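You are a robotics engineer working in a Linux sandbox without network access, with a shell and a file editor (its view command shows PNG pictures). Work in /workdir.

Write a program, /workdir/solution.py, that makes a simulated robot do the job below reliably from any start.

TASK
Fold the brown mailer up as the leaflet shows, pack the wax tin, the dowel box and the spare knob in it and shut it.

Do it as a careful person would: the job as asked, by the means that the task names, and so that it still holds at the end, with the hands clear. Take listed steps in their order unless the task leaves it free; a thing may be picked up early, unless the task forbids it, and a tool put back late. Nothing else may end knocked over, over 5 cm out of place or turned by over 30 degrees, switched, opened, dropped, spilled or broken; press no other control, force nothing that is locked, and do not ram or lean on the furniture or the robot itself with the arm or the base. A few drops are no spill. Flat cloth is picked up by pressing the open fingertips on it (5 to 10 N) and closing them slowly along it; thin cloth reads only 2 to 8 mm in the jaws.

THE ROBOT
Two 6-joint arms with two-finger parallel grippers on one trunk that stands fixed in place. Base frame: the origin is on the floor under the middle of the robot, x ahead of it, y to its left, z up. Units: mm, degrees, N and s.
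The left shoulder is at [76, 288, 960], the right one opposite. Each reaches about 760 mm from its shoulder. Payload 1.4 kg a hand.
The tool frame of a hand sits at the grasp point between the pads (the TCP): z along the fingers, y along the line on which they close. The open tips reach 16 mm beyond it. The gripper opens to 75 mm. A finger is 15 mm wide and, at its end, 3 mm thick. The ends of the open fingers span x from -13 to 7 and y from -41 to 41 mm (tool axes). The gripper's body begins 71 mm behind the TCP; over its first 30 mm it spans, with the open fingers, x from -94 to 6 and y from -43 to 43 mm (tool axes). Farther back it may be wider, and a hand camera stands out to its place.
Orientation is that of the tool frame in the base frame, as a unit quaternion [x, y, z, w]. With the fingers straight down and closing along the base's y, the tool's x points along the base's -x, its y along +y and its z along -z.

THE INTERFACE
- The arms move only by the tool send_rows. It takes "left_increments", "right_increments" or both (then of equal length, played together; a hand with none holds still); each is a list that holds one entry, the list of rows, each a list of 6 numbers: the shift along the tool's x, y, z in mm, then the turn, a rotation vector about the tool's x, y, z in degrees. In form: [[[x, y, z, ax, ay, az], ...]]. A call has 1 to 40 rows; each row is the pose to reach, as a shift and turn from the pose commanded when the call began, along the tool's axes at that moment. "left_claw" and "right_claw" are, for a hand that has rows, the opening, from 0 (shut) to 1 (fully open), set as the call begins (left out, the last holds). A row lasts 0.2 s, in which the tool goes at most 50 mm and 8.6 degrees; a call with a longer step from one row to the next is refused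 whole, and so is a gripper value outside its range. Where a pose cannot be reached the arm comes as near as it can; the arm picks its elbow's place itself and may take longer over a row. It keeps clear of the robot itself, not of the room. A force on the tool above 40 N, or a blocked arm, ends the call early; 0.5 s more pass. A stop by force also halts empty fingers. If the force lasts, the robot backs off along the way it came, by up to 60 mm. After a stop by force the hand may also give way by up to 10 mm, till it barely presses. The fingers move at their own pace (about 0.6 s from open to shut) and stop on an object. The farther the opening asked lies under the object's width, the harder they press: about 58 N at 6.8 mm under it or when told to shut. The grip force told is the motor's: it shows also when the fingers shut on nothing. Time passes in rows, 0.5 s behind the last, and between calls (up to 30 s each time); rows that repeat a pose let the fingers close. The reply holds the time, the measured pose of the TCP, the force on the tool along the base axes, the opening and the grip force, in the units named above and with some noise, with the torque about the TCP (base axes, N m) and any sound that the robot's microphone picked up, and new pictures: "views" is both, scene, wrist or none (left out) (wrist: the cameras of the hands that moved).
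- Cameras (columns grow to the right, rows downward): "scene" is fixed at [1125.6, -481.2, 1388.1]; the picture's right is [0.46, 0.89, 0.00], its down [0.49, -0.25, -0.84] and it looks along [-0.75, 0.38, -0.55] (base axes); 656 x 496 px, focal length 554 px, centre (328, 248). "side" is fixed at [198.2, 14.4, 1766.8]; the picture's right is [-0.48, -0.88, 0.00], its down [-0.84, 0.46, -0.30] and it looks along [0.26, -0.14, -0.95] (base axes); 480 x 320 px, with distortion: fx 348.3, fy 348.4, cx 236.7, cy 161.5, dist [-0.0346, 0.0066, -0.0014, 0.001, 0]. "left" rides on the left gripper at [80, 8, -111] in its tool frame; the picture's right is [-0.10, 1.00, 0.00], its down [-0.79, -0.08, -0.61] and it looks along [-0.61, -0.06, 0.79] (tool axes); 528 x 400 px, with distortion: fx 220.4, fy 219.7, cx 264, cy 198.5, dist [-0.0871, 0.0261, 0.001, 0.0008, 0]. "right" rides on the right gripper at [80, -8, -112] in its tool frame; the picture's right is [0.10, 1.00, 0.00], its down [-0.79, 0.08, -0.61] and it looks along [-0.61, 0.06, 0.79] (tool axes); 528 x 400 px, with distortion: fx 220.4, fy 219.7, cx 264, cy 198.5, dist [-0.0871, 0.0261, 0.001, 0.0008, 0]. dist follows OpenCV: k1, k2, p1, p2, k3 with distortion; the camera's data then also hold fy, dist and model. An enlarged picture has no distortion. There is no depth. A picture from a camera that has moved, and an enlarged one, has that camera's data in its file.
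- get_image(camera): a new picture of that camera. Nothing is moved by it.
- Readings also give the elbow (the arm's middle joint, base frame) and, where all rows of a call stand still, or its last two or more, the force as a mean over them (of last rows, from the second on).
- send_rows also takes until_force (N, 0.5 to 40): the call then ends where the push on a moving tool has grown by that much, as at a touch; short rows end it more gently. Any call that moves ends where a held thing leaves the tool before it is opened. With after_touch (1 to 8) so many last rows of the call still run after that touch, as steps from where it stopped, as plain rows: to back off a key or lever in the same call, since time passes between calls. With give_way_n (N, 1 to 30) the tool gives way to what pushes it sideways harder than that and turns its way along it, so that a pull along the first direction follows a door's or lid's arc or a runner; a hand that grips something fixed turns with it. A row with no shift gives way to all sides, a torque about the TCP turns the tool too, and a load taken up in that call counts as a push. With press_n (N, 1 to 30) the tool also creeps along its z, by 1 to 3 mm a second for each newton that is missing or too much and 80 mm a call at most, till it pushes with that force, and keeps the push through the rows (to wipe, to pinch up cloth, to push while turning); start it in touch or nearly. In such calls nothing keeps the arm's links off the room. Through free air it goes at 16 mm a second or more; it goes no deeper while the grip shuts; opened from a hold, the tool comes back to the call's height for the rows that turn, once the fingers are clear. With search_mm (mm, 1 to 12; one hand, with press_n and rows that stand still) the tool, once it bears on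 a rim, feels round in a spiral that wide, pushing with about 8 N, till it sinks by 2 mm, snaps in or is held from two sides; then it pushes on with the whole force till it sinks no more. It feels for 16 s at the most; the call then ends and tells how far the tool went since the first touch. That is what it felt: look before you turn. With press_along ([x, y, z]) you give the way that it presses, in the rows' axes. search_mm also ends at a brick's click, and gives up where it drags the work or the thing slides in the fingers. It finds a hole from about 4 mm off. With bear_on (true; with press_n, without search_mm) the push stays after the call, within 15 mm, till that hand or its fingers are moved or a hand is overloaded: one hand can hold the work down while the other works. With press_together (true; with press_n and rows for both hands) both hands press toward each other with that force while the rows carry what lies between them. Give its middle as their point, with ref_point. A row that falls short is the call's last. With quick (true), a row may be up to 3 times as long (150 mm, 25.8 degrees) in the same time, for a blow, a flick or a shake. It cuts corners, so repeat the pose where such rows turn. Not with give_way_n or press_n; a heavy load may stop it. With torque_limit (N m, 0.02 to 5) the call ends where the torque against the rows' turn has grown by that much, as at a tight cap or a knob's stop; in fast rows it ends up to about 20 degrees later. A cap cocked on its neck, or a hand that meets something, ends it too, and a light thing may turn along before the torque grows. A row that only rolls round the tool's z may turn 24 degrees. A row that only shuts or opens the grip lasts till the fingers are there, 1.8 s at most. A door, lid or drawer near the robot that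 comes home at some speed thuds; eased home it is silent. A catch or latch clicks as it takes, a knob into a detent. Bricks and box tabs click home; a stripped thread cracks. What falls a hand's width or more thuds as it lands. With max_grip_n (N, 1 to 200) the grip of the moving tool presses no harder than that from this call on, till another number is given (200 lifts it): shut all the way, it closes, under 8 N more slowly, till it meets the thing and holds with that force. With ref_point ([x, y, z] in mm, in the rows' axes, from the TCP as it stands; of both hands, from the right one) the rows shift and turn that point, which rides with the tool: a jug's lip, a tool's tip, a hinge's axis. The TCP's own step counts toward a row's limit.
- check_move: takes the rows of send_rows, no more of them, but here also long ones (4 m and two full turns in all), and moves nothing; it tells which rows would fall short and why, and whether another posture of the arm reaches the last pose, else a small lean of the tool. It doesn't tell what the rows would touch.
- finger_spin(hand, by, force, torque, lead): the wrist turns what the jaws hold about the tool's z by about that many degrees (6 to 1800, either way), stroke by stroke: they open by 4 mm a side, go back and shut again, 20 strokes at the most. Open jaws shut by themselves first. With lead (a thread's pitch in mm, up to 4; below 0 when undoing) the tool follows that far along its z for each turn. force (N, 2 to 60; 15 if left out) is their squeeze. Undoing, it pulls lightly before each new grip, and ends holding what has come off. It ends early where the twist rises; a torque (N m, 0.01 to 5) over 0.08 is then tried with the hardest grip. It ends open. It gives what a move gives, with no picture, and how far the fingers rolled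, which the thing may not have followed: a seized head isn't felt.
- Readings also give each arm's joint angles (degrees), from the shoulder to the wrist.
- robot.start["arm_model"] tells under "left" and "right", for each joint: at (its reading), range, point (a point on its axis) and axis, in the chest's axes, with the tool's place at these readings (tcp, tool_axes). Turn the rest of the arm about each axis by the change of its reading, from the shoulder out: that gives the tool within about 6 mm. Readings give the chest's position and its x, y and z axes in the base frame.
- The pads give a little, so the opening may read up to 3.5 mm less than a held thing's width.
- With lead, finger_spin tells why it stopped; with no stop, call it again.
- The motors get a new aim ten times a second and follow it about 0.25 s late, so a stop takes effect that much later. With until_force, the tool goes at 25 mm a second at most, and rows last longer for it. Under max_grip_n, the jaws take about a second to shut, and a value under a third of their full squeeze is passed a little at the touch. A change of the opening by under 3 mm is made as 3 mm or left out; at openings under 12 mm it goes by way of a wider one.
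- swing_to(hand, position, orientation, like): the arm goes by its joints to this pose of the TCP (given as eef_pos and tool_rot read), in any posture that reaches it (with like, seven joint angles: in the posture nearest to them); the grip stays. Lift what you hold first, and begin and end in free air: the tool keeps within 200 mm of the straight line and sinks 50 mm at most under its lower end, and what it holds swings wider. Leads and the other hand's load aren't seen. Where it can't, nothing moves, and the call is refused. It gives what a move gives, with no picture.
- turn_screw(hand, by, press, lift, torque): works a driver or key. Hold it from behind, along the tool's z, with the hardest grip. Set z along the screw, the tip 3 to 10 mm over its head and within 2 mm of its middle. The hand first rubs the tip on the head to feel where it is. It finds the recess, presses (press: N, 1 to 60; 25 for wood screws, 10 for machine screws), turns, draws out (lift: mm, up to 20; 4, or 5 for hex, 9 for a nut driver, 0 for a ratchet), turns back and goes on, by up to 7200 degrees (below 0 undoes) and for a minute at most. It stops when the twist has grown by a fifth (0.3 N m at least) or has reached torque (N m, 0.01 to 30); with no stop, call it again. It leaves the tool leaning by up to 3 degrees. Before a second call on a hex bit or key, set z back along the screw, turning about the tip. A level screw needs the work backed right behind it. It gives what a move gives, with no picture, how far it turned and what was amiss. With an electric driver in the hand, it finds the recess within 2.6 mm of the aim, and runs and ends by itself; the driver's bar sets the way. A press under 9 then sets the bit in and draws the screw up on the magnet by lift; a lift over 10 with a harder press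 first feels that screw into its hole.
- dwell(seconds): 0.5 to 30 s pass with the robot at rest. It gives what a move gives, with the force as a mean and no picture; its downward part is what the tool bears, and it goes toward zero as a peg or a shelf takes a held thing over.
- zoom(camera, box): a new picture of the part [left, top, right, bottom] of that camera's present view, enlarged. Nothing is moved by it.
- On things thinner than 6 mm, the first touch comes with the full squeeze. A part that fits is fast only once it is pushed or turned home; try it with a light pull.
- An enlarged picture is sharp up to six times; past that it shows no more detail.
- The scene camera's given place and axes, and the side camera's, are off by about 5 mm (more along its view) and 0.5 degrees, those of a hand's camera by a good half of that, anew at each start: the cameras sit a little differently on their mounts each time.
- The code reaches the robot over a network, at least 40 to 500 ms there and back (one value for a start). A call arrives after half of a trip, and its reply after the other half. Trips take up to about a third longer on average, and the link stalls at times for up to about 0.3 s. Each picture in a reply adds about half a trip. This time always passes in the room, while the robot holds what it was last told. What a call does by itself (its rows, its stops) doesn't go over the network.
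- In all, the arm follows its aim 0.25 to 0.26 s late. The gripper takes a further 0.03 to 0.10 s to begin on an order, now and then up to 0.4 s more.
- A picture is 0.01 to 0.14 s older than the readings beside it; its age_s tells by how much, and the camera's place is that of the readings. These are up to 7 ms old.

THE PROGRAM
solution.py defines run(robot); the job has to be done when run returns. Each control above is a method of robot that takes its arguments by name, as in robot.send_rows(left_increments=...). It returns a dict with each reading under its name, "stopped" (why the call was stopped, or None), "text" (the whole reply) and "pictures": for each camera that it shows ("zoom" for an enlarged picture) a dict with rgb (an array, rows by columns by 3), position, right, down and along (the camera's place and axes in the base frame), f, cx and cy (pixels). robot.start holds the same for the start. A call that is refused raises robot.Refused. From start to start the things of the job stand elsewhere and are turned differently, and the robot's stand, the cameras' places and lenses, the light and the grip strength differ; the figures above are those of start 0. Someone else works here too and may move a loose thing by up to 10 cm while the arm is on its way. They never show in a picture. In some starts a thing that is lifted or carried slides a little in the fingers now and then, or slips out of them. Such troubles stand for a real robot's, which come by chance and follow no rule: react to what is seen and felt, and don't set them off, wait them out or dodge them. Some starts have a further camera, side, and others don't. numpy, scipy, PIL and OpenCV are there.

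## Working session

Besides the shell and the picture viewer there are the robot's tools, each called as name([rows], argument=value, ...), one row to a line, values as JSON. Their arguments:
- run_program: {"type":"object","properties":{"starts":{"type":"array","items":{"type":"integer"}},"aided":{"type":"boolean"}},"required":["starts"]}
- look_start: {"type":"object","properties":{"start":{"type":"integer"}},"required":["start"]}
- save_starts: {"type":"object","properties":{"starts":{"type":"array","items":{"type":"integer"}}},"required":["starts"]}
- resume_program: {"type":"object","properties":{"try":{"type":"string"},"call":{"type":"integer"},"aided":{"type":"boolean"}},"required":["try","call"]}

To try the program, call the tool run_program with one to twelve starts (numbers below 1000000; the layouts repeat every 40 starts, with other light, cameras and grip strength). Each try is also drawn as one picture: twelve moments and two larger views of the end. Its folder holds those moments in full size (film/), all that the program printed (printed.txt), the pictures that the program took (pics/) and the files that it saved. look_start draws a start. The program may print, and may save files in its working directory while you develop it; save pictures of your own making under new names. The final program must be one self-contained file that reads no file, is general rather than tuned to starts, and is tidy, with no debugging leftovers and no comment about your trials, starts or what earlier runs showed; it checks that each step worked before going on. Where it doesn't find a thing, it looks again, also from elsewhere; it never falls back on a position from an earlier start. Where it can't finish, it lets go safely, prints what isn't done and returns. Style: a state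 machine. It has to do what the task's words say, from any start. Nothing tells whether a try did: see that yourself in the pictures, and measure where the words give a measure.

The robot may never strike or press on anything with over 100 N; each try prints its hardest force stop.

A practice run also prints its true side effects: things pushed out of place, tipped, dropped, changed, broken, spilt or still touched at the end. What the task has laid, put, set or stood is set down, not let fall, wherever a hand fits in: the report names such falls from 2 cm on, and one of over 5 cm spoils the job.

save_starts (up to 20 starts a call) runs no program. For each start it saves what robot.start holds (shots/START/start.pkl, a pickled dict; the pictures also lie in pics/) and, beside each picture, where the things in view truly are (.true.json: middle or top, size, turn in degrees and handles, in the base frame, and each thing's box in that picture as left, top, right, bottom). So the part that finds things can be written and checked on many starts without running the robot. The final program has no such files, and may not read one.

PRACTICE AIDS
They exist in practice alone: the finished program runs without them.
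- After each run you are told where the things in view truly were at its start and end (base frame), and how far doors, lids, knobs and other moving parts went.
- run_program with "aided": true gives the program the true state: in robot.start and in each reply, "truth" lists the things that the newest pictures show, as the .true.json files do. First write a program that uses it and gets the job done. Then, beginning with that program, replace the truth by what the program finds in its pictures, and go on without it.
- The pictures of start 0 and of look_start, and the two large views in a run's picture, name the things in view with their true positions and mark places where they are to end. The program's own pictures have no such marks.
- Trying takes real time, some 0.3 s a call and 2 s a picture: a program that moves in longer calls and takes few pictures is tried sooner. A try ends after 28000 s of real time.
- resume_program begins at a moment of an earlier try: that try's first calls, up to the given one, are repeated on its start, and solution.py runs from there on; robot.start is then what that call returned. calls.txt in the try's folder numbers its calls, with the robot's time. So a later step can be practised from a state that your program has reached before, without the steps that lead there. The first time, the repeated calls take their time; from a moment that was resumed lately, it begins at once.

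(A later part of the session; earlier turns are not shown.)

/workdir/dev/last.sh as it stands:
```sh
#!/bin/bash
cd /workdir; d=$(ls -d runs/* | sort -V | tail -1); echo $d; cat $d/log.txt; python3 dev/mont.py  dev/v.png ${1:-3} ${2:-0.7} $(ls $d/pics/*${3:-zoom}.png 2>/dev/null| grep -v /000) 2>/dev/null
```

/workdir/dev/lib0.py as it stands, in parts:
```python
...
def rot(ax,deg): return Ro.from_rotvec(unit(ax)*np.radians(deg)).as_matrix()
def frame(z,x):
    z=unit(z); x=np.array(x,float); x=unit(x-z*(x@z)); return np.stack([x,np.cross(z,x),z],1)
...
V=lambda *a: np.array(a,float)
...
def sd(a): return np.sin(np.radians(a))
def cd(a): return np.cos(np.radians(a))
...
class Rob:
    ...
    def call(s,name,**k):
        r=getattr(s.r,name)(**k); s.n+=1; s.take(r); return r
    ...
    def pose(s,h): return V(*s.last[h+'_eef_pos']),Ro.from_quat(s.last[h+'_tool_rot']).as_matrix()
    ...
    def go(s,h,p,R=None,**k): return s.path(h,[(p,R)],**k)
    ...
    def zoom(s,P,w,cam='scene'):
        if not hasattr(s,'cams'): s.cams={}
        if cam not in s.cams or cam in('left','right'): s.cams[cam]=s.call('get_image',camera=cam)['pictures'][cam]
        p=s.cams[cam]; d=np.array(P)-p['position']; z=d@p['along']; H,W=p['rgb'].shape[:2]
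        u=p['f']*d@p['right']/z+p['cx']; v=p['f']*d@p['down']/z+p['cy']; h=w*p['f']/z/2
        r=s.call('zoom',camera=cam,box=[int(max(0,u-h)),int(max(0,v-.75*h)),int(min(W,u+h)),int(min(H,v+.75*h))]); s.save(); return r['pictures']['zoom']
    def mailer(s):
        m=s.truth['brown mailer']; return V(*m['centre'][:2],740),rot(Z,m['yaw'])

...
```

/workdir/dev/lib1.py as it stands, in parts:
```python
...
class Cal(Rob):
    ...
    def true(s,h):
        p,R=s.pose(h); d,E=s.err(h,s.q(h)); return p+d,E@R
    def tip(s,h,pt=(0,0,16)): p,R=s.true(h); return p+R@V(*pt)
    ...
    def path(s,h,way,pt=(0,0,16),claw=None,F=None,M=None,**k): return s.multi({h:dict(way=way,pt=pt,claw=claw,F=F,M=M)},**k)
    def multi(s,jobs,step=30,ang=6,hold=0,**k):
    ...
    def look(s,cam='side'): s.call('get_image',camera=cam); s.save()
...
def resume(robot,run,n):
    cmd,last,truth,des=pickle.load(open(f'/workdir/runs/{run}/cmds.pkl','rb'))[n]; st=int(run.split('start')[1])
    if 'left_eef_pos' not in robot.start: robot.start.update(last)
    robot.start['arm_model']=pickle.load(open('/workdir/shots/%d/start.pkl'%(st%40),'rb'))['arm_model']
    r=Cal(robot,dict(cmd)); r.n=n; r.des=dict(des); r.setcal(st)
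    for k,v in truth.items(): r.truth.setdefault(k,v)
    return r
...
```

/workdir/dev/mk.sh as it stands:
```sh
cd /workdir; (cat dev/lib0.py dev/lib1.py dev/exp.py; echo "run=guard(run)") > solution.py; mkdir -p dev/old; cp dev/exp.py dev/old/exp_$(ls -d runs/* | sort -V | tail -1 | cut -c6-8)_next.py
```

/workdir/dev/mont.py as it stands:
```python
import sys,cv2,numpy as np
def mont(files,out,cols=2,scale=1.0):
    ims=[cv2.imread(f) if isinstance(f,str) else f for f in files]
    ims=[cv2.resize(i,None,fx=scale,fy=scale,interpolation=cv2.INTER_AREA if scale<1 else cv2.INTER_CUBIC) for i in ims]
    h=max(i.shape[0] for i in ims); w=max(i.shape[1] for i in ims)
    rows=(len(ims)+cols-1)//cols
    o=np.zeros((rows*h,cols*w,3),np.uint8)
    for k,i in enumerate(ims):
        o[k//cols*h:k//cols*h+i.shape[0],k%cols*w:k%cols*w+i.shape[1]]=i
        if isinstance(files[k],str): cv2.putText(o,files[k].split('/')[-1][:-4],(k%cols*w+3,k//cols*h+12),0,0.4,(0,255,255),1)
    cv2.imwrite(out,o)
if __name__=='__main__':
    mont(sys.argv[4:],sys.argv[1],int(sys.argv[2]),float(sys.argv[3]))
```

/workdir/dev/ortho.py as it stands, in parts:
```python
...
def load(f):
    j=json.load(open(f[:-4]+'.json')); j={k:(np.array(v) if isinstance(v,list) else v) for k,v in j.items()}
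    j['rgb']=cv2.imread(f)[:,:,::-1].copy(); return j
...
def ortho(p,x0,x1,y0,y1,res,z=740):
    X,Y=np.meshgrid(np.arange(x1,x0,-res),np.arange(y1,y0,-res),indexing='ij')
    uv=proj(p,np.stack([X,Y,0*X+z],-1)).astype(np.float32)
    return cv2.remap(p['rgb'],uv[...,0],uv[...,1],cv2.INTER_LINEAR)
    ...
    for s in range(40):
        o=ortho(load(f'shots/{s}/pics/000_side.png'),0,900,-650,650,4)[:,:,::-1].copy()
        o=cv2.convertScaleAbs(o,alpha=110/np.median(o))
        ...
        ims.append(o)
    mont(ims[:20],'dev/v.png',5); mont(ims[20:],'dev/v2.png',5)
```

resume_program(try="026_start9", call=33, aided=true)

```text
start 9: the program ran to its end; ended at 110 s after 33 calls; force stops 0; side effects: none; picture: runs/027_start9/film.png
truly, at the start (base frame, mm): brown mailer middle [321.0, 111.0, 741.0], turned -61.0 degrees; wax tin middle [451.0, 451.0, 750.0], turned 166.0 degrees; brown mailer inside top [325.0, 113.0, 742.0], turned -61.0 degrees; dowel box middle [268.0, -310.0, 750.0], turned -151.0 degrees; spare knob middle [451.0, -114.0, 751.0], turned 59.0 degrees; brown mailer left back ear middle [336.0, 254.0, 741.0], turned to 0.0 degrees (shut 90.0, open 0.0); brown mailer back wall middle [394.0, 151.0, 741.0], turned to -0.0 degrees (shut 90.0, open 0.0); brown mailer left outer wall middle [263.0, 219.0, 741.0], turned to -0.0 degrees (shut 90.0, open 0.0); brown mailer left wall top middle [249.0, 245.0, 741.0], turned to 0.0 degrees (shut 90.0, open 0.0); brown mailer left lid wing middle [416.0, 285.0, 741.0], turned to 0.0 degrees (shut 90.0, open 0.0); brown mailer right front ear middle [306.0, -31.0, 741.0], turned to -0.0 degrees (shut 90.0, open 0.0); brown mailer left inner wall middle [235.0, 270.0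, 741.0], turned to 0.0 degrees (shut 90.0, open 0.0); brown mailer lid middle [466.0, 190.0, 741.0], turned to -0.0 degrees (shut 90.0, open 0.0); brown mailer right inner wall middle [408.0, -48.0, 741.0], turned to 0.0 degrees (shut 90.0, open 0.0); brown mailer left front ear middle [193.0, 176.0, 741.0], turned to -0.0 degrees (shut 90.0, open 0.0); brown mailer right wall top middle [394.0, -23.0, 741.0], turned to 0.0 degrees (shut 90.0, open 0.0)
truly, at the end (base frame, mm): brown mailer middle [359.0, 140.0, 741.0], turned -58.0 degrees; wax tin middle [451.0, 451.0, 750.0], turned 166.0 degrees; brown mailer inside top [362.0, 142.0, 742.0], turned -58.0 degrees; dowel box middle [268.0, -310.0, 750.0], turned -151.0 degrees; spare knob middle [451.0, -114.0, 751.0], turned 59.0 degrees; brown mailer front wall middle [290.0, 97.0, 749.0], turned to 18.6 degrees (shut 90.0, open 0.0); brown mailer right front ear middle [354.0, -2.0, 749.0], turned to 0.0 degrees (shut 90.0, open 0.0); brown mailer right outer wall middle [424.0, 36.0, 741.0], turned to 0.1 degrees (shut 90.0, open 0.0); brown mailer left front ear middle [228.0, 197.0, 749.0], turned to 0.0 degrees (shut 90.0, open 0.0); brown mailer right wall top middle [440.0, 11.0, 741.0], turned to -0.0 degrees (shut 90.0, open 0.0); brown mailer back wall middle [429.0, 185.0, 741.0], turned to -0.2 degrees (shut 90.0, open 0.0); brown mailer left outer wall middle [293.0, 244.0, 741.0], turned to 0.0 degrees (shut 90.0, open 0.0); brown mailer right inner wall middle [455.0, -13.0, 741.0], turned to -0.0 degrees (shut 90.0, open 0.0); brown mailer right back ear middle [491.0, 84.0, 741.0], turned to 0.2 degrees (shut 90.0, open 0.0); brown mailer left wall top middle [278.0, 269.0, 741.0], turned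 to -0.0 degrees (shut 90.0, open 0.0); brown mailer left back ear middle [365.0, 283.0, 741.0], turned to 0.1 degrees (shut 90.0, open 0.0)
truly, parts that move: brown mailer left back ear turns from 90 (shut) to 0 (open) degrees: 0 at the start, 0 to 0.1 on the way, 0.1 at the end; brown mailer back wall turns from 90 (shut) to 0 (open) degrees: -0 at the start, -0.2 to -0 on the way, -0.2 at the end; brown mailer left outer wall turns from 90 (shut) to 0 (open) degrees: -0 at the start, -0 to 0.1 on the way, 0 at the end; brown mailer left wall top turns from 90 (shut) to 0 (open) degrees: 0 at the start, 0 to 0 on the way, -0 at the end; brown mailer left lid wing turns from 90 (shut) to 0 (open) degrees: 0 at the start, 0 to 0 on the way, 0 at the end; brown mailer right front ear turns from 90 (shut) to 0 (open) degrees: -0 at the start, -0 to -0 on the way, 0 at the end; brown mailer left inner wall turns from 90 (shut) to 0 (open) degrees: 0 at the start, 0 to 0 on the way, -0 at the end; brown mailer lid turns from 90 (shut) to 0 (open) degrees: -0 at the start, -0 to -0 on the way, -0 at the end
```

```bash
cd /workdir; sh dev/last.sh
```

```text
runs/027_start9
35 open [24.9 32.7] tilt 49.0 w 74.9 M0.02 e [-3.2 -1.4  2.3] F [-0.3 -0.3  0.4] 326,113,741,-61 fw=23
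37 away [25.2 68.4] tilt 0.0 w 74.9 M0.07 e [-0.4  0.1 -1.3] F [ 1.4 -1.1 -0.2] 326,114,741,-61 fw=23
39 straddle [30.9 17.2] tilt -20.0 w 58.9 M0.01 e [-1.  -0.1  1.5] F [ 0.2 -0.2  0.6] 326,114,741,-61 fw=23
40 pinch [18.  22.5] tilt -19.9 w 1.5 M-0.08 e [-3.5 -0.3  0.5] F [-1. -2.  1.] 350,128,741,-61 fw=24
  stopped stopped in row 2 (left hand): the held thing left the tool; the commanded pose is now the measured one
43 ('fold', 75) [ 7.5 26. ] tilt -15.1 w 0.0 M-0.07 e [0. 0. 0.] F [ 0.4 -1.2 -1. ] 359,140,741,-58 fw=19
44   back [12. 25.] tilt -24.8 w 0.0 M0.01 e [-0.8 -0.7  0.7] F [-0.5  0.5  0.2] 359,140,741,-58 fw=19
45 free [11.8 23.6] tilt -25.0 w 44.5 M0.00 e [-1.2  0.2 -0.7] F [ 0.2 -0.4  0.3] 359,140,741,-58 fw=19
47 ('fold', 90) [ 0.1 26.6] tilt -0.0 w 0.0 M0.01 e [-0.3 -0.  -0.1] F [ 1.  -0.7 -0.6] 359,140,741,-58 fw=19
48   back [11.4 24.6] tilt -24.8 w 0.0 M0.04 e [-0.2 -0.5  0.3] F [ 0.1 -0.3  0. ] 359,140,741,-58 fw=19
49 free [11.1 24.7] tilt -25.1 w 44.5 M0.04 e [ 0.2 -0.9  0.4] F [0.1 0.2 0.3] 359,140,741,-58 fw=19
51 ('fold', 105) [-6.9 25.9] tilt 14.7 w 0.0 M-0.06 e [-0.1  0.2 -0. ] F [-1.6  0.4  0.4] 359,140,741,-58 fw=19
52   back [ 7.1 25.4] tilt -14.8 w 0.0 M-0.00 e [-0.8  0.6 -0.4] F [ 0.5 -0.6 -1.3] 359,140,741,-58 fw=19
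53 free [ 6.9 25.7] tilt -14.8 w 44.5 M-0.01 e [-0.5  0.5 -0.1] F [ 0.1 -0.5  0.6] 359,140,741,-58 fw=19
55 ('fold', 120) [-12.7  23.8] tilt 29.6 w 0.0 M-0.05 e [-0.7  0.3  0.5] F [-0.6  0.9  0.9] 359,140,741,-58 fw=19
56   back [ 0.2 27. ] tilt 0.1 w 0.0 M-0.07 e [-0.3 -0.   0.2] F [-2.3  1.2 -0.5] 359,140,741,-58 fw=19
57 free [-0.2 27.5] tilt 0.1 w 45.2 M0.06 e [ 0.5 -0.6  0.7] F [0.6 0.5 0.8] 359,140,741,-58 fw=19
59 ('fold', 135) [-18.1  19.2] tilt 44.7 w 0.0 M-0.11 e [-0.3 -0.2 -0. ] F [-2.2  0.   1. ] 359,140,741,-58 fw=19
60   back [-6.  25.6] tilt 14.9 w 0.0 M0.06 e [-0.7 -0.7 -0.2] F [ 1.8 -1.4 -0.8] 359,140,741,-58 fw=19
61 free [-6.6 26.2] tilt 15.1 w 44.5 M0.01 e [ 0.1 -0.8  0.3] F [-0.4  1.  -0.1] 359,140,741,-58 fw=19
  ik margin -6.419056686617486 [321.   82.6 762. ]
63 ('fold', 150) [-20.8  14.7] tilt 57.2 w 0.0 M0.02 e [-2.  -0.7  1.5] F [ 0.3 -0.4  0.7] 359,140,741,-58 fw=19
  ik margin -6.420145252977422 [321.   82.6 762. ]
64   back [-10.2  23.9] tilt 27.4 w 0.0 M0.02 e [-3.1 -1.5  1. ] F [ 1.  -0.5  0.3] 359,140,741,-58 fw=19
65 free [-10.3  23.8] tilt 27.3 w 45.2 M-0.02 e [-3.2 -1.2  0.9] F [-0.7  0.4  0.7] 359,140,741,-58 fw=19
```

```bash
cd /workdir; cat > dev/exp.py <<'EOF'
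def run(robot):
    r=resume(robot,'027_start9',37); h='left'
    def setup():
        global o,u,R0,s
        c,M=r.mailer(); o=c+M@V(25,-56,0); u=-M[:,1]; R0=frame(-Z,-M[:,0]); s=np.sign(R0[:,1]@u)
    setup()
    R=lambda t: rot(np.cross(u,Z),t)@R0
    def rep(t):
        d=r.tip(h)-o; T=r.true(h)[1]; w=r.last[h+'_gripper_width']; a=r.tip(h)-o
        r.rep((t,V(a@u,a[2]),'tilt %.1f'%np.degrees(np.arcsin(T[:,2]@u)),'w',w,'M%.2f'%((V(*r.last[h+'_moment'])+np.cross(r.pose(h)[0]-o,r.last[h+'_force'])/1000)@np.cross(u,Z))),h)
    A=lambda rad,a: o+rad*(u*cd(a)+Z*sd(a))+1*Z
    # ratchet
    r.go(h,o+17*u+6*Z,R(0),claw=1); p=o+17*u+.8*Z
    r.go(h,p,F=20*Z,hold=1); rep('down')
    r.go(h,p,F=20*Z,claw=0,max_grip_n=7,hold=5); rep('clamp')
    pi=(0,-s*r.last[h+'_gripper_width']/2,16); p=r.tip(h,pi); p[2]=741.6; r.des[h]=r.true(h)
    for t in (10,20,30,40):
        r.go(h,p,R(t),pt=pi,F=24*Z,ang=4); rep(t)
    r.go(h,r.tip(h),F=8*Z); r.go(h,r.tip(h)+10*Z+8*u,claw=1,hold=3); rep('open')
    r.go(h,o+25*u+70*Z,R(0)); r.look(); rep('away'); setup()
    a=r.truth['front wall']['now']; t=max(a-90,-40)
    r.go(h,A(70,a+15),R(t),claw=.7);r.go(h,A(30,a)); rep('straddle')
    r.path(h,[(A(30,a+5),R(t))],claw=0,max_grip_n=200,hold=4); rep('pinch'); r.zoom(r.tip(h),130,h)
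    for am in (90,105,120,132,144):
        r.path(h,[(A(30,a),R(a-90)) for a in range(max(60,am-50),am+1,3)],claw=0); rep(('fold',am))
        ab=am-35
        r.path(h,[(A(30,a),R(a-90)) for a in range(am,ab-1,-5)]); rep('  back')
        r.go(h,A(30,ab),claw=.6,hold=3); rep('free'); r.go(h,A(30,ab),claw=0,hold=3)
    r.go(h,A(30,ab),claw=.6,hold=3); r.go(h,A(90,ab)); r.look(); rep('end'); r.call('dwell',seconds=30); r.look(); rep('30s')
EOF
sh dev/mk.sh
```

```text
(no output)
```

resume_program(try="027_start9", call=37, aided=true)

```text
start 9: the program ran to its end; ended at 165 s after 41 calls; force stops 0; side effects: none; picture: runs/028_start9/film.png
truly, at the start (base frame, mm): brown mailer middle [321.0, 111.0, 741.0], turned -61.0 degrees; wax tin middle [451.0, 451.0, 750.0], turned 166.0 degrees; brown mailer inside top [325.0, 113.0, 742.0], turned -61.0 degrees; dowel box middle [268.0, -310.0, 750.0], turned -151.0 degrees; spare knob middle [451.0, -114.0, 751.0], turned 59.0 degrees; brown mailer left back ear middle [336.0, 254.0, 741.0], turned to 0.0 degrees (shut 90.0, open 0.0); brown mailer back wall middle [394.0, 151.0, 741.0], turned to -0.0 degrees (shut 90.0, open 0.0); brown mailer left outer wall middle [263.0, 219.0, 741.0], turned to -0.0 degrees (shut 90.0, open 0.0); brown mailer left wall top middle [249.0, 245.0, 741.0], turned to 0.0 degrees (shut 90.0, open 0.0); brown mailer left lid wing middle [416.0, 285.0, 741.0], turned to 0.0 degrees (shut 90.0, open 0.0); brown mailer right front ear middle [306.0, -31.0, 741.0], turned to -0.0 degrees (shut 90.0, open 0.0); brown mailer left inner wall middle [235.0, 270.0, 741.0], turned to 0.0 degrees (shut 90.0, open 0.0); brown mailer lid middle [466.0,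 190.0, 741.0], turned to -0.0 degrees (shut 90.0, open 0.0); brown mailer right inner wall middle [408.0, -48.0, 741.0], turned to 0.0 degrees (shut 90.0, open 0.0); brown mailer left front ear middle [193.0, 176.0, 741.0], turned to -0.0 degrees (shut 90.0, open 0.0); brown mailer right wall top middle [394.0, -23.0, 741.0], turned to 0.0 degrees (shut 90.0, open 0.0)
truly, at the end (base frame, mm): brown mailer middle [339.0, 120.0, 741.0], turned -62.0 degrees; wax tin middle [451.0, 451.0, 750.0], turned 166.0 degrees; brown mailer inside top [342.0, 122.0, 742.0], turned -62.0 degrees; dowel box middle [268.0, -310.0, 750.0], turned -151.0 degrees; spare knob middle [451.0, -114.0, 751.0], turned 59.0 degrees; brown mailer front wall middle [284.0, 91.0, 767.0], turned to 77.1 degrees (shut 90.0, open 0.0); brown mailer right front ear middle [340.0, -13.0, 766.0], turned to -1.2 degrees (shut 90.0, open 0.0); brown mailer right outer wall middle [397.0, 11.0, 741.0], turned to 0.2 degrees (shut 90.0, open 0.0); brown mailer back wall middle [412.0, 159.0, 741.0], turned to -0.0 degrees (shut 90.0, open 0.0); brown mailer right wall top middle [411.0, -15.0, 741.0], turned to 0.0 degrees (shut 90.0, open 0.0); brown mailer left front ear middle [228.0, 195.0, 766.0], turned to -1.2 degrees (shut 90.0, open 0.0); brown mailer right back ear middle [466.0, 54.0, 741.0], turned to 0.5 degrees (shut 90.0, open 0.0); brown mailer left outer wall middle [281.0, 228.0, 741.0], turned to 0.0 degrees (shut 90.0, open 0.0); brown mailer right inner wall middle [424.0, -40.0, 741.0], turned to -0.0 degrees (shut 90.0, open 0.0); brown mailer left back ear middle [355.0, 262.0, 741.0], turned to 0.4 degrees (shut 90.0, open 0.0); brown mailer left wall top middle [267.0, 254.0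, 741.0], turned to 0.1 degrees (shut 90.0, open 0.0)
truly, parts that move: brown mailer left back ear turns from 90 (shut) to 0 (open) degrees: 0 at the start, 0 to 0.4 on the way, 0.4 at the end; brown mailer back wall turns from 90 (shut) to 0 (open) degrees: -0 at the start, -0.1 to 0.7 on the way, -0 at the end; brown mailer left outer wall turns from 90 (shut) to 0 (open) degrees: -0 at the start, -0.2 to 0.4 on the way, 0 at the end; brown mailer left wall top turns from 90 (shut) to 0 (open) degrees: 0 at the start, 0 to 0.1 on the way, 0.1 at the end; brown mailer left lid wing turns from 90 (shut) to 0 (open) degrees: 0 at the start, 0 to 0 on the way, 0 at the end; brown mailer right front ear turns from 90 (shut) to 0 (open) degrees: -0 at the start, -2.3 to -0 on the way, -1.2 at the end; brown mailer left inner wall turns from 90 (shut) to 0 (open) degrees: 0 at the start, 0 to 0 on the way, 0 at the end; brown mailer lid turns from 90 (shut) to 0 (open) degrees: -0 at the start, -0 to -0 on the way, -0 at the end
```

```bash
cd /workdir; sh dev/last.sh
```

```text
runs/028_start9
39 down [17.1  0.6] tilt -0.0 w 74.5 M-0.33 e [-4.1  6.   8.3] F [-2.7 -3.3 20.9] 326,114,741,-61 fw=23
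40 clamp [14.7 -0.1] tilt -0.7 w 66.9 M-0.23 e [-1.9  6.7  7.6] F [-2.4 -1.2 19.8] 326,113,741,-61 fw=23
41 10 [12.4  5.5] tilt 9.6 w 57.4 M-0.21 e [-5.2 10.9  9. ] F [-0.8  1.5 19.3] 326,114,741,-61 fw=46
42 20 [4.  6.2] tilt 17.3 w 33.4 M-0.21 e [-12.9  10.2   9.3] F [ 2.3  0.3 17.1] 326,113,741,-61 fw=82
43 30 [-4.7  4.6] tilt 25.5 w 14.8 M-0.14 e [-21.2   9.8  11.7] F [ 0.3  1.2 12.1] 327,113,741,-61 fw=108
44 40 [-10.3   1.9] tilt 34.2 w 1.1 M-0.07 e [-30.6   7.9  17.5] F [-2.8  0.2  7.1] 331,113,741,-62 fw=125
46 open [13.3 28.2] tilt 45.0 w 74.5 M-0.06 e [-12.5  -7.2  16.2] F [ 0.9 -3.5  8.3] 332,114,741,-62 fw=67
48 away [25.  69.6] tilt 0.4 w 74.9 M-0.07 e [-0.4  0.8 -0.2] F [-0.8  0.9 -0.4] 335,118,741,-62 fw=67
50 straddle [10.8 28.9] tilt -22.8 w 54.0 M0.03 e [0.6 0.9 0.6] F [0.7 0.  1.3] 335,118,741,-62 fw=67
51 pinch [ 9.5 28.9] tilt -22.9 w 1.5 M0.04 e [-0.6  0.4 -0.4] F [0.7 0.1 0.1] 336,118,741,-62 fw=67
54 ('fold', 90) [-0.9 31.9] tilt -0.4 w 1.5 M-0.14 e [0.3 0.9 1.2] F [-1.9 -0.3  0.4] 336,117,742,-62 fw=89
55   back [17.6 25.6] tilt -34.5 w 1.5 M0.04 e [-0.3 -0.2  0.3] F [0.1 1.4 0.3] 335,116,741,-63 fw=55
56 free [17.  25.6] tilt -35.1 w 44.8 M0.02 e [ 0.2 -0.1  0.2] F [ 0.6  0.4 -0.3] 333,117,741,-62 fw=56
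58 ('fold', 105) [-9.1 30.2] tilt 14.7 w 1.5 M-0.11 e [ 1.6 -0.3  0.5] F [-1.5  0.7  0.3] 337,116,742,-62 fw=104
59   back [11.3 29.1] tilt -19.8 w 1.5 M0.12 e [-0.9 -0.5  0.3] F [0.2 1.2 1.4] 334,117,742,-62 fw=70
60 free [10.7 29.4] tilt -19.8 w 44.8 M0.00 e [ 0.1 -1.1  0.5] F [-0.3  0.4 -0.1] 335,117,741,-62 fw=67
62 ('fold', 120) [-14.9  27.4] tilt 27.7 w 1.5 M-0.16 e [0.4 0.7 0.1] F [-1.4  0.7  1. ] 336,117,741,-62 fw=117
63   back [ 2.7 31.3] tilt -5.2 w 1.5 M0.00 e [-0.2 -0.3  0.7] F [-1.3  0.8  0.2] 335,117,741,-62 fw=85
64 free [ 2.8 31.3] tilt -5.0 w 44.8 M0.04 e [-0.2 -0.4  0.7] F [ 0.6 -0.4 -0.2] 335,118,741,-62 fw=67
66 ('fold', 132) [-20.   25.6] tilt 39.5 w 1.5 M-0.15 e [0.3 0.6 1.8] F [-2.5  2.9  1.6] 334,117,741,-62 fw=129
67   back [-3.1 32.9] tilt 7.2 w 1.5 M0.04 e [-1.   0.8  2.3] F [ 1.4 -2.1  5.5] 333,118,741,-62 fw=97
68 free [-3.5 31.3] tilt 7.0 w 45.2 M-0.00 e [ 0.  -0.5  0.7] F [-0.8  0.5 -0.6] 334,119,741,-62 fw=73
70 ('fold', 144) [-23.5  20.3] tilt 51.9 w 1.5 M-0.23 e [-0.4  0.3  0.9] F [-3.1  1.   0.9] 333,118,741,-62 fw=142 rfe=-2 lfe=-2
  ik margin -1.4288061324143781 [330.2  87.1 768. ]
71   back [-8.9 30.4] tilt 19.2 w 1.5 M0.08 e [-1.2  0.2  1.2] F [ 2.9 -0.6  4. ] 333,118,741,-62 fw=109 rfe=-1 lfe=-1
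72 free [-9.6 30.2] tilt 19.2 w 44.8 M0.01 e [-0.1 -0.4  1. ] F [0.1 0.  0.3] 336,120,741,-62 fw=83 rfe=-1 lfe=-1
76 end [-28.4  85.1] tilt 19.3 w 45.2 M-0.08 e [-0.6 -0.9 -0.9] F [-0.8  0.2  0.1] 339,120,741,-62 fw=77 rfe=-1 lfe=-1
78 30s [-28.9  85.9] tilt 19.2 w 45.2 M0.04 e [ 0.2 -1.3 -0.1] F [ 0.1 -0.2 -0.3] 339,120,741,-62 fw=77 rfe=-1 lfe=-1
```

```bash
cd /workdir
python3 - <<'EOF'
import sys; sys.path.insert(0,'dev')
from ortho import *
from mont import mont
ims=[]
for s in (9,0,3,20,6,35,12,2):
    o=ortho(load(f'shots/{s}/pics/000_side.png'),0,900,-650,650,2.5)[:,:,::-1].copy()
    o=cv2.convertScaleAbs(o,alpha=110/np.median(o))
    for x in (200,400,600,800): cv2.line(o,(0,int((900-x)/2.5)),(520,int((900-x)/2.5)),(0,255,255))
    for y in (-300,0,300): cv2.line(o,(int((650-y)/2.5),0),(int((650-y)/2.5),360),(0,255,255))
    cv2.putText(o,str(s),(5,15),0,.5,(0,255,255)); ims.append(o)
mont(ims,'dev/v.png',4)
EOF
```

```text
(no output)
```

View /workdir/dev/v.png

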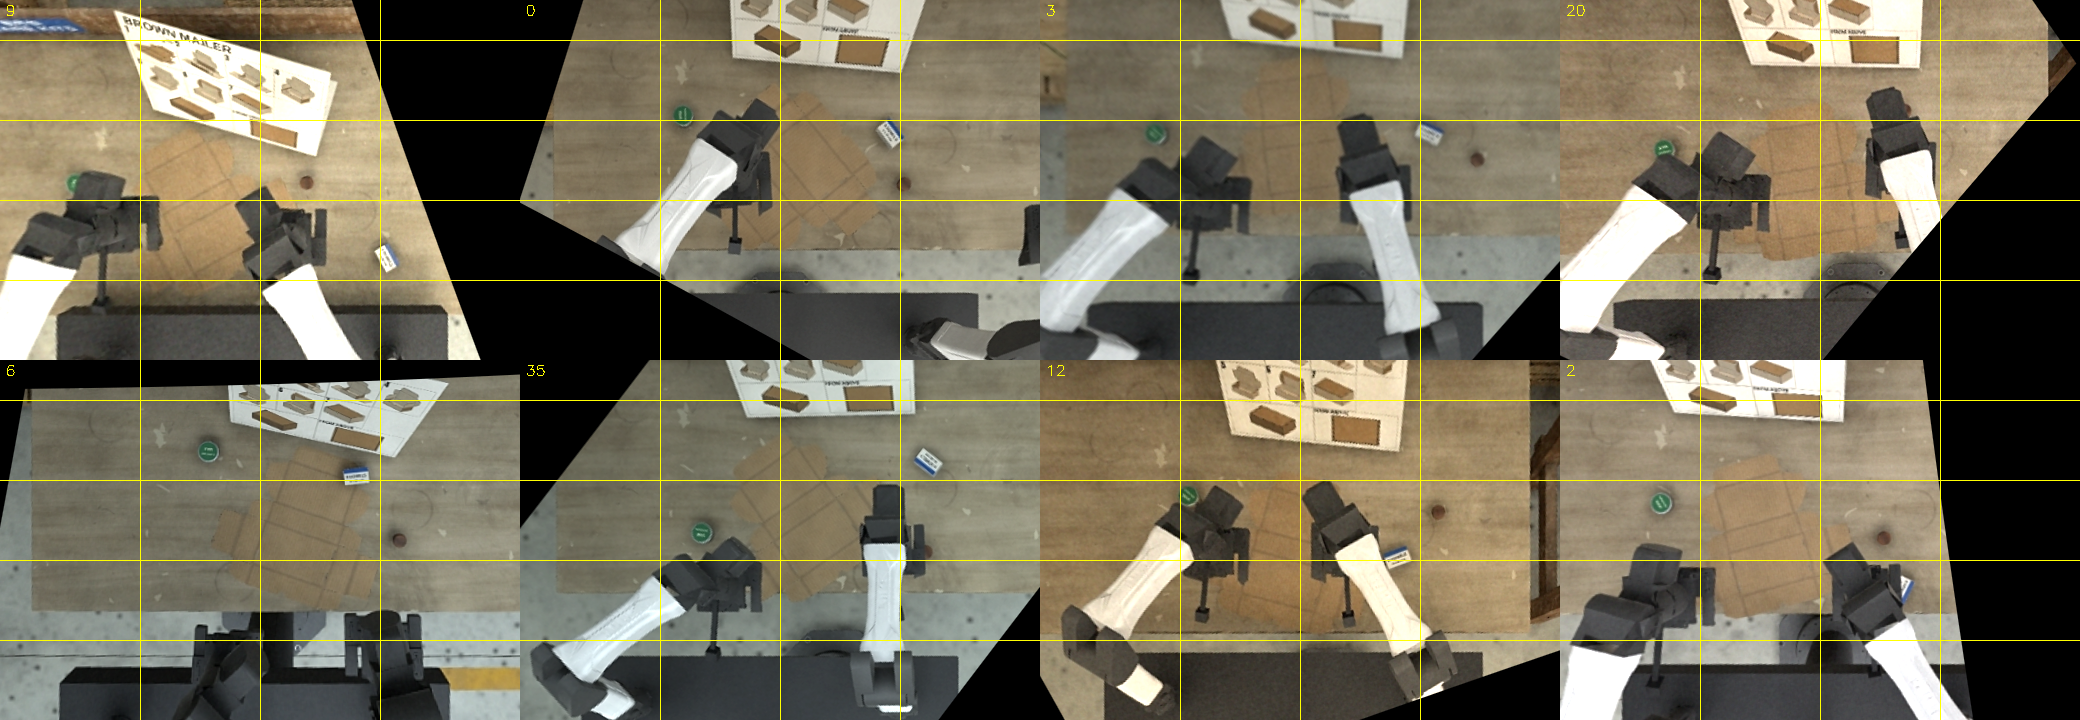

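```bash
cd /workdir; python3 - <<'EOF'
import pickle,numpy as np
np.set_printoptions(precision=2,suppress=True,linewidth=200)
for s in (9,0):
    st=pickle.load(open(f'shots/{s}/start.pkl','rb'))
    m=st['arm_model']['left']
    for k in m: print(k,np.array(m[k]).tolist())
print(st.keys())
import json
print([round(t['yaw']) for s in range(40) for t in json.load(open(f'shots/{s}/pics/000_side.true.json'))['things'] if t['name']=='brown mailer'])
EOF
```

```text
at [16.72, 14.34, 0.0, 94.67, 70.78, 89.54, 16.55]
range [[-148.0, 173.0], [-88.0, 118.0], [0.0, 0.0], [2.0, 175.0], [-88.0, 88.0], [2.0, 178.0], [-118.0, 118.0]]
point [[60.0, 300.0, -40.9], [79.1, 294.2, 0.0], [79.1, 294.2, 0.0], [141.8, 275.4, 255.8], [382.3, 203.1, 232.7], [420.4, 191.7, 158.8], [382.6, 202.8, 123.4]]
axis [[0.0, 0.0, -1.0], [0.2877, 0.9577, 0.0], [0.0, 0.0, 0.0], [0.2877, 0.9577, 0.0], [0.2877, 0.9577, 0.0], [0.9577, -0.2877, 0.0036], [-0.0012, 0.0087, 1.0]]
slides [False, False, False, False, False, False, False]
tcp [338.8, 201.8, -7.7]
tool_axes [[-1.0, 0.003, -0.0012], [0.003, 1.0, -0.0087], [0.0012, -0.0087, -1.0]]
at [36.19, 25.43, 0.0, 80.14, 74.46, 89.95, 36.04]
range [[-148.0, 173.0], [-88.0, 118.0], [0.0, 0.0], [2.0, 175.0], [-88.0, 88.0], [2.0, 178.0], [-118.0, 118.0]]
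point [[60.0, 300.0, -40.9], [76.1, 288.2, 0.0], [76.1, 288.2, 0.0], [167.6, 221.2, 238.4], [371.1, 72.4, 230.5], [402.9, 49.1, 156.4], [371.0, 72.4, 121.2]]
axis [[0.0, 0.0, -1.0], [0.5905, 0.807, 0.0], [0.0, 0.0, 0.0], [0.5905, 0.807, 0.0], [0.5905, 0.807, 0.0], [0.807, -0.5905, -0.0005], [0.001, 0.0005, 1.0]]
slides [False, False, False, False, False, False, False]
tcp [326.9, 72.4, -9.8]
tool_axes [[-1.0, 0.0026, 0.001], [0.0026, 1.0, -0.0005], [-0.001, -0.0005, -1.0]]
dict_keys(['stopped', 'text', 'clock', 'left_eef_pos', 'left_tool_rot', 'left_force', 'left_moment', 'left_gripper_width', 'left_grip_force', 'left_joint angles', 'left_elbow', 'right_eef_pos', 'right_tool_rot', 'right_force', 'right_moment', 'right_gripper_width', 'right_grip_force', 'right_joint angles', 'right_elbow', 'chest position', 'chest axes', 'pictures', 'arm_model'])
[39, -74, -75, -82, 125, 63, -109, -160, -133, -61, -10, -178, -105, 67, 37, -111, 132, -94, 77, -66, -81, -145, -88, 59, -116, -9, -171, -114, 169, 134, -145, 117, -53, -100, 147, -55, -109, -98, 135, -14]
```

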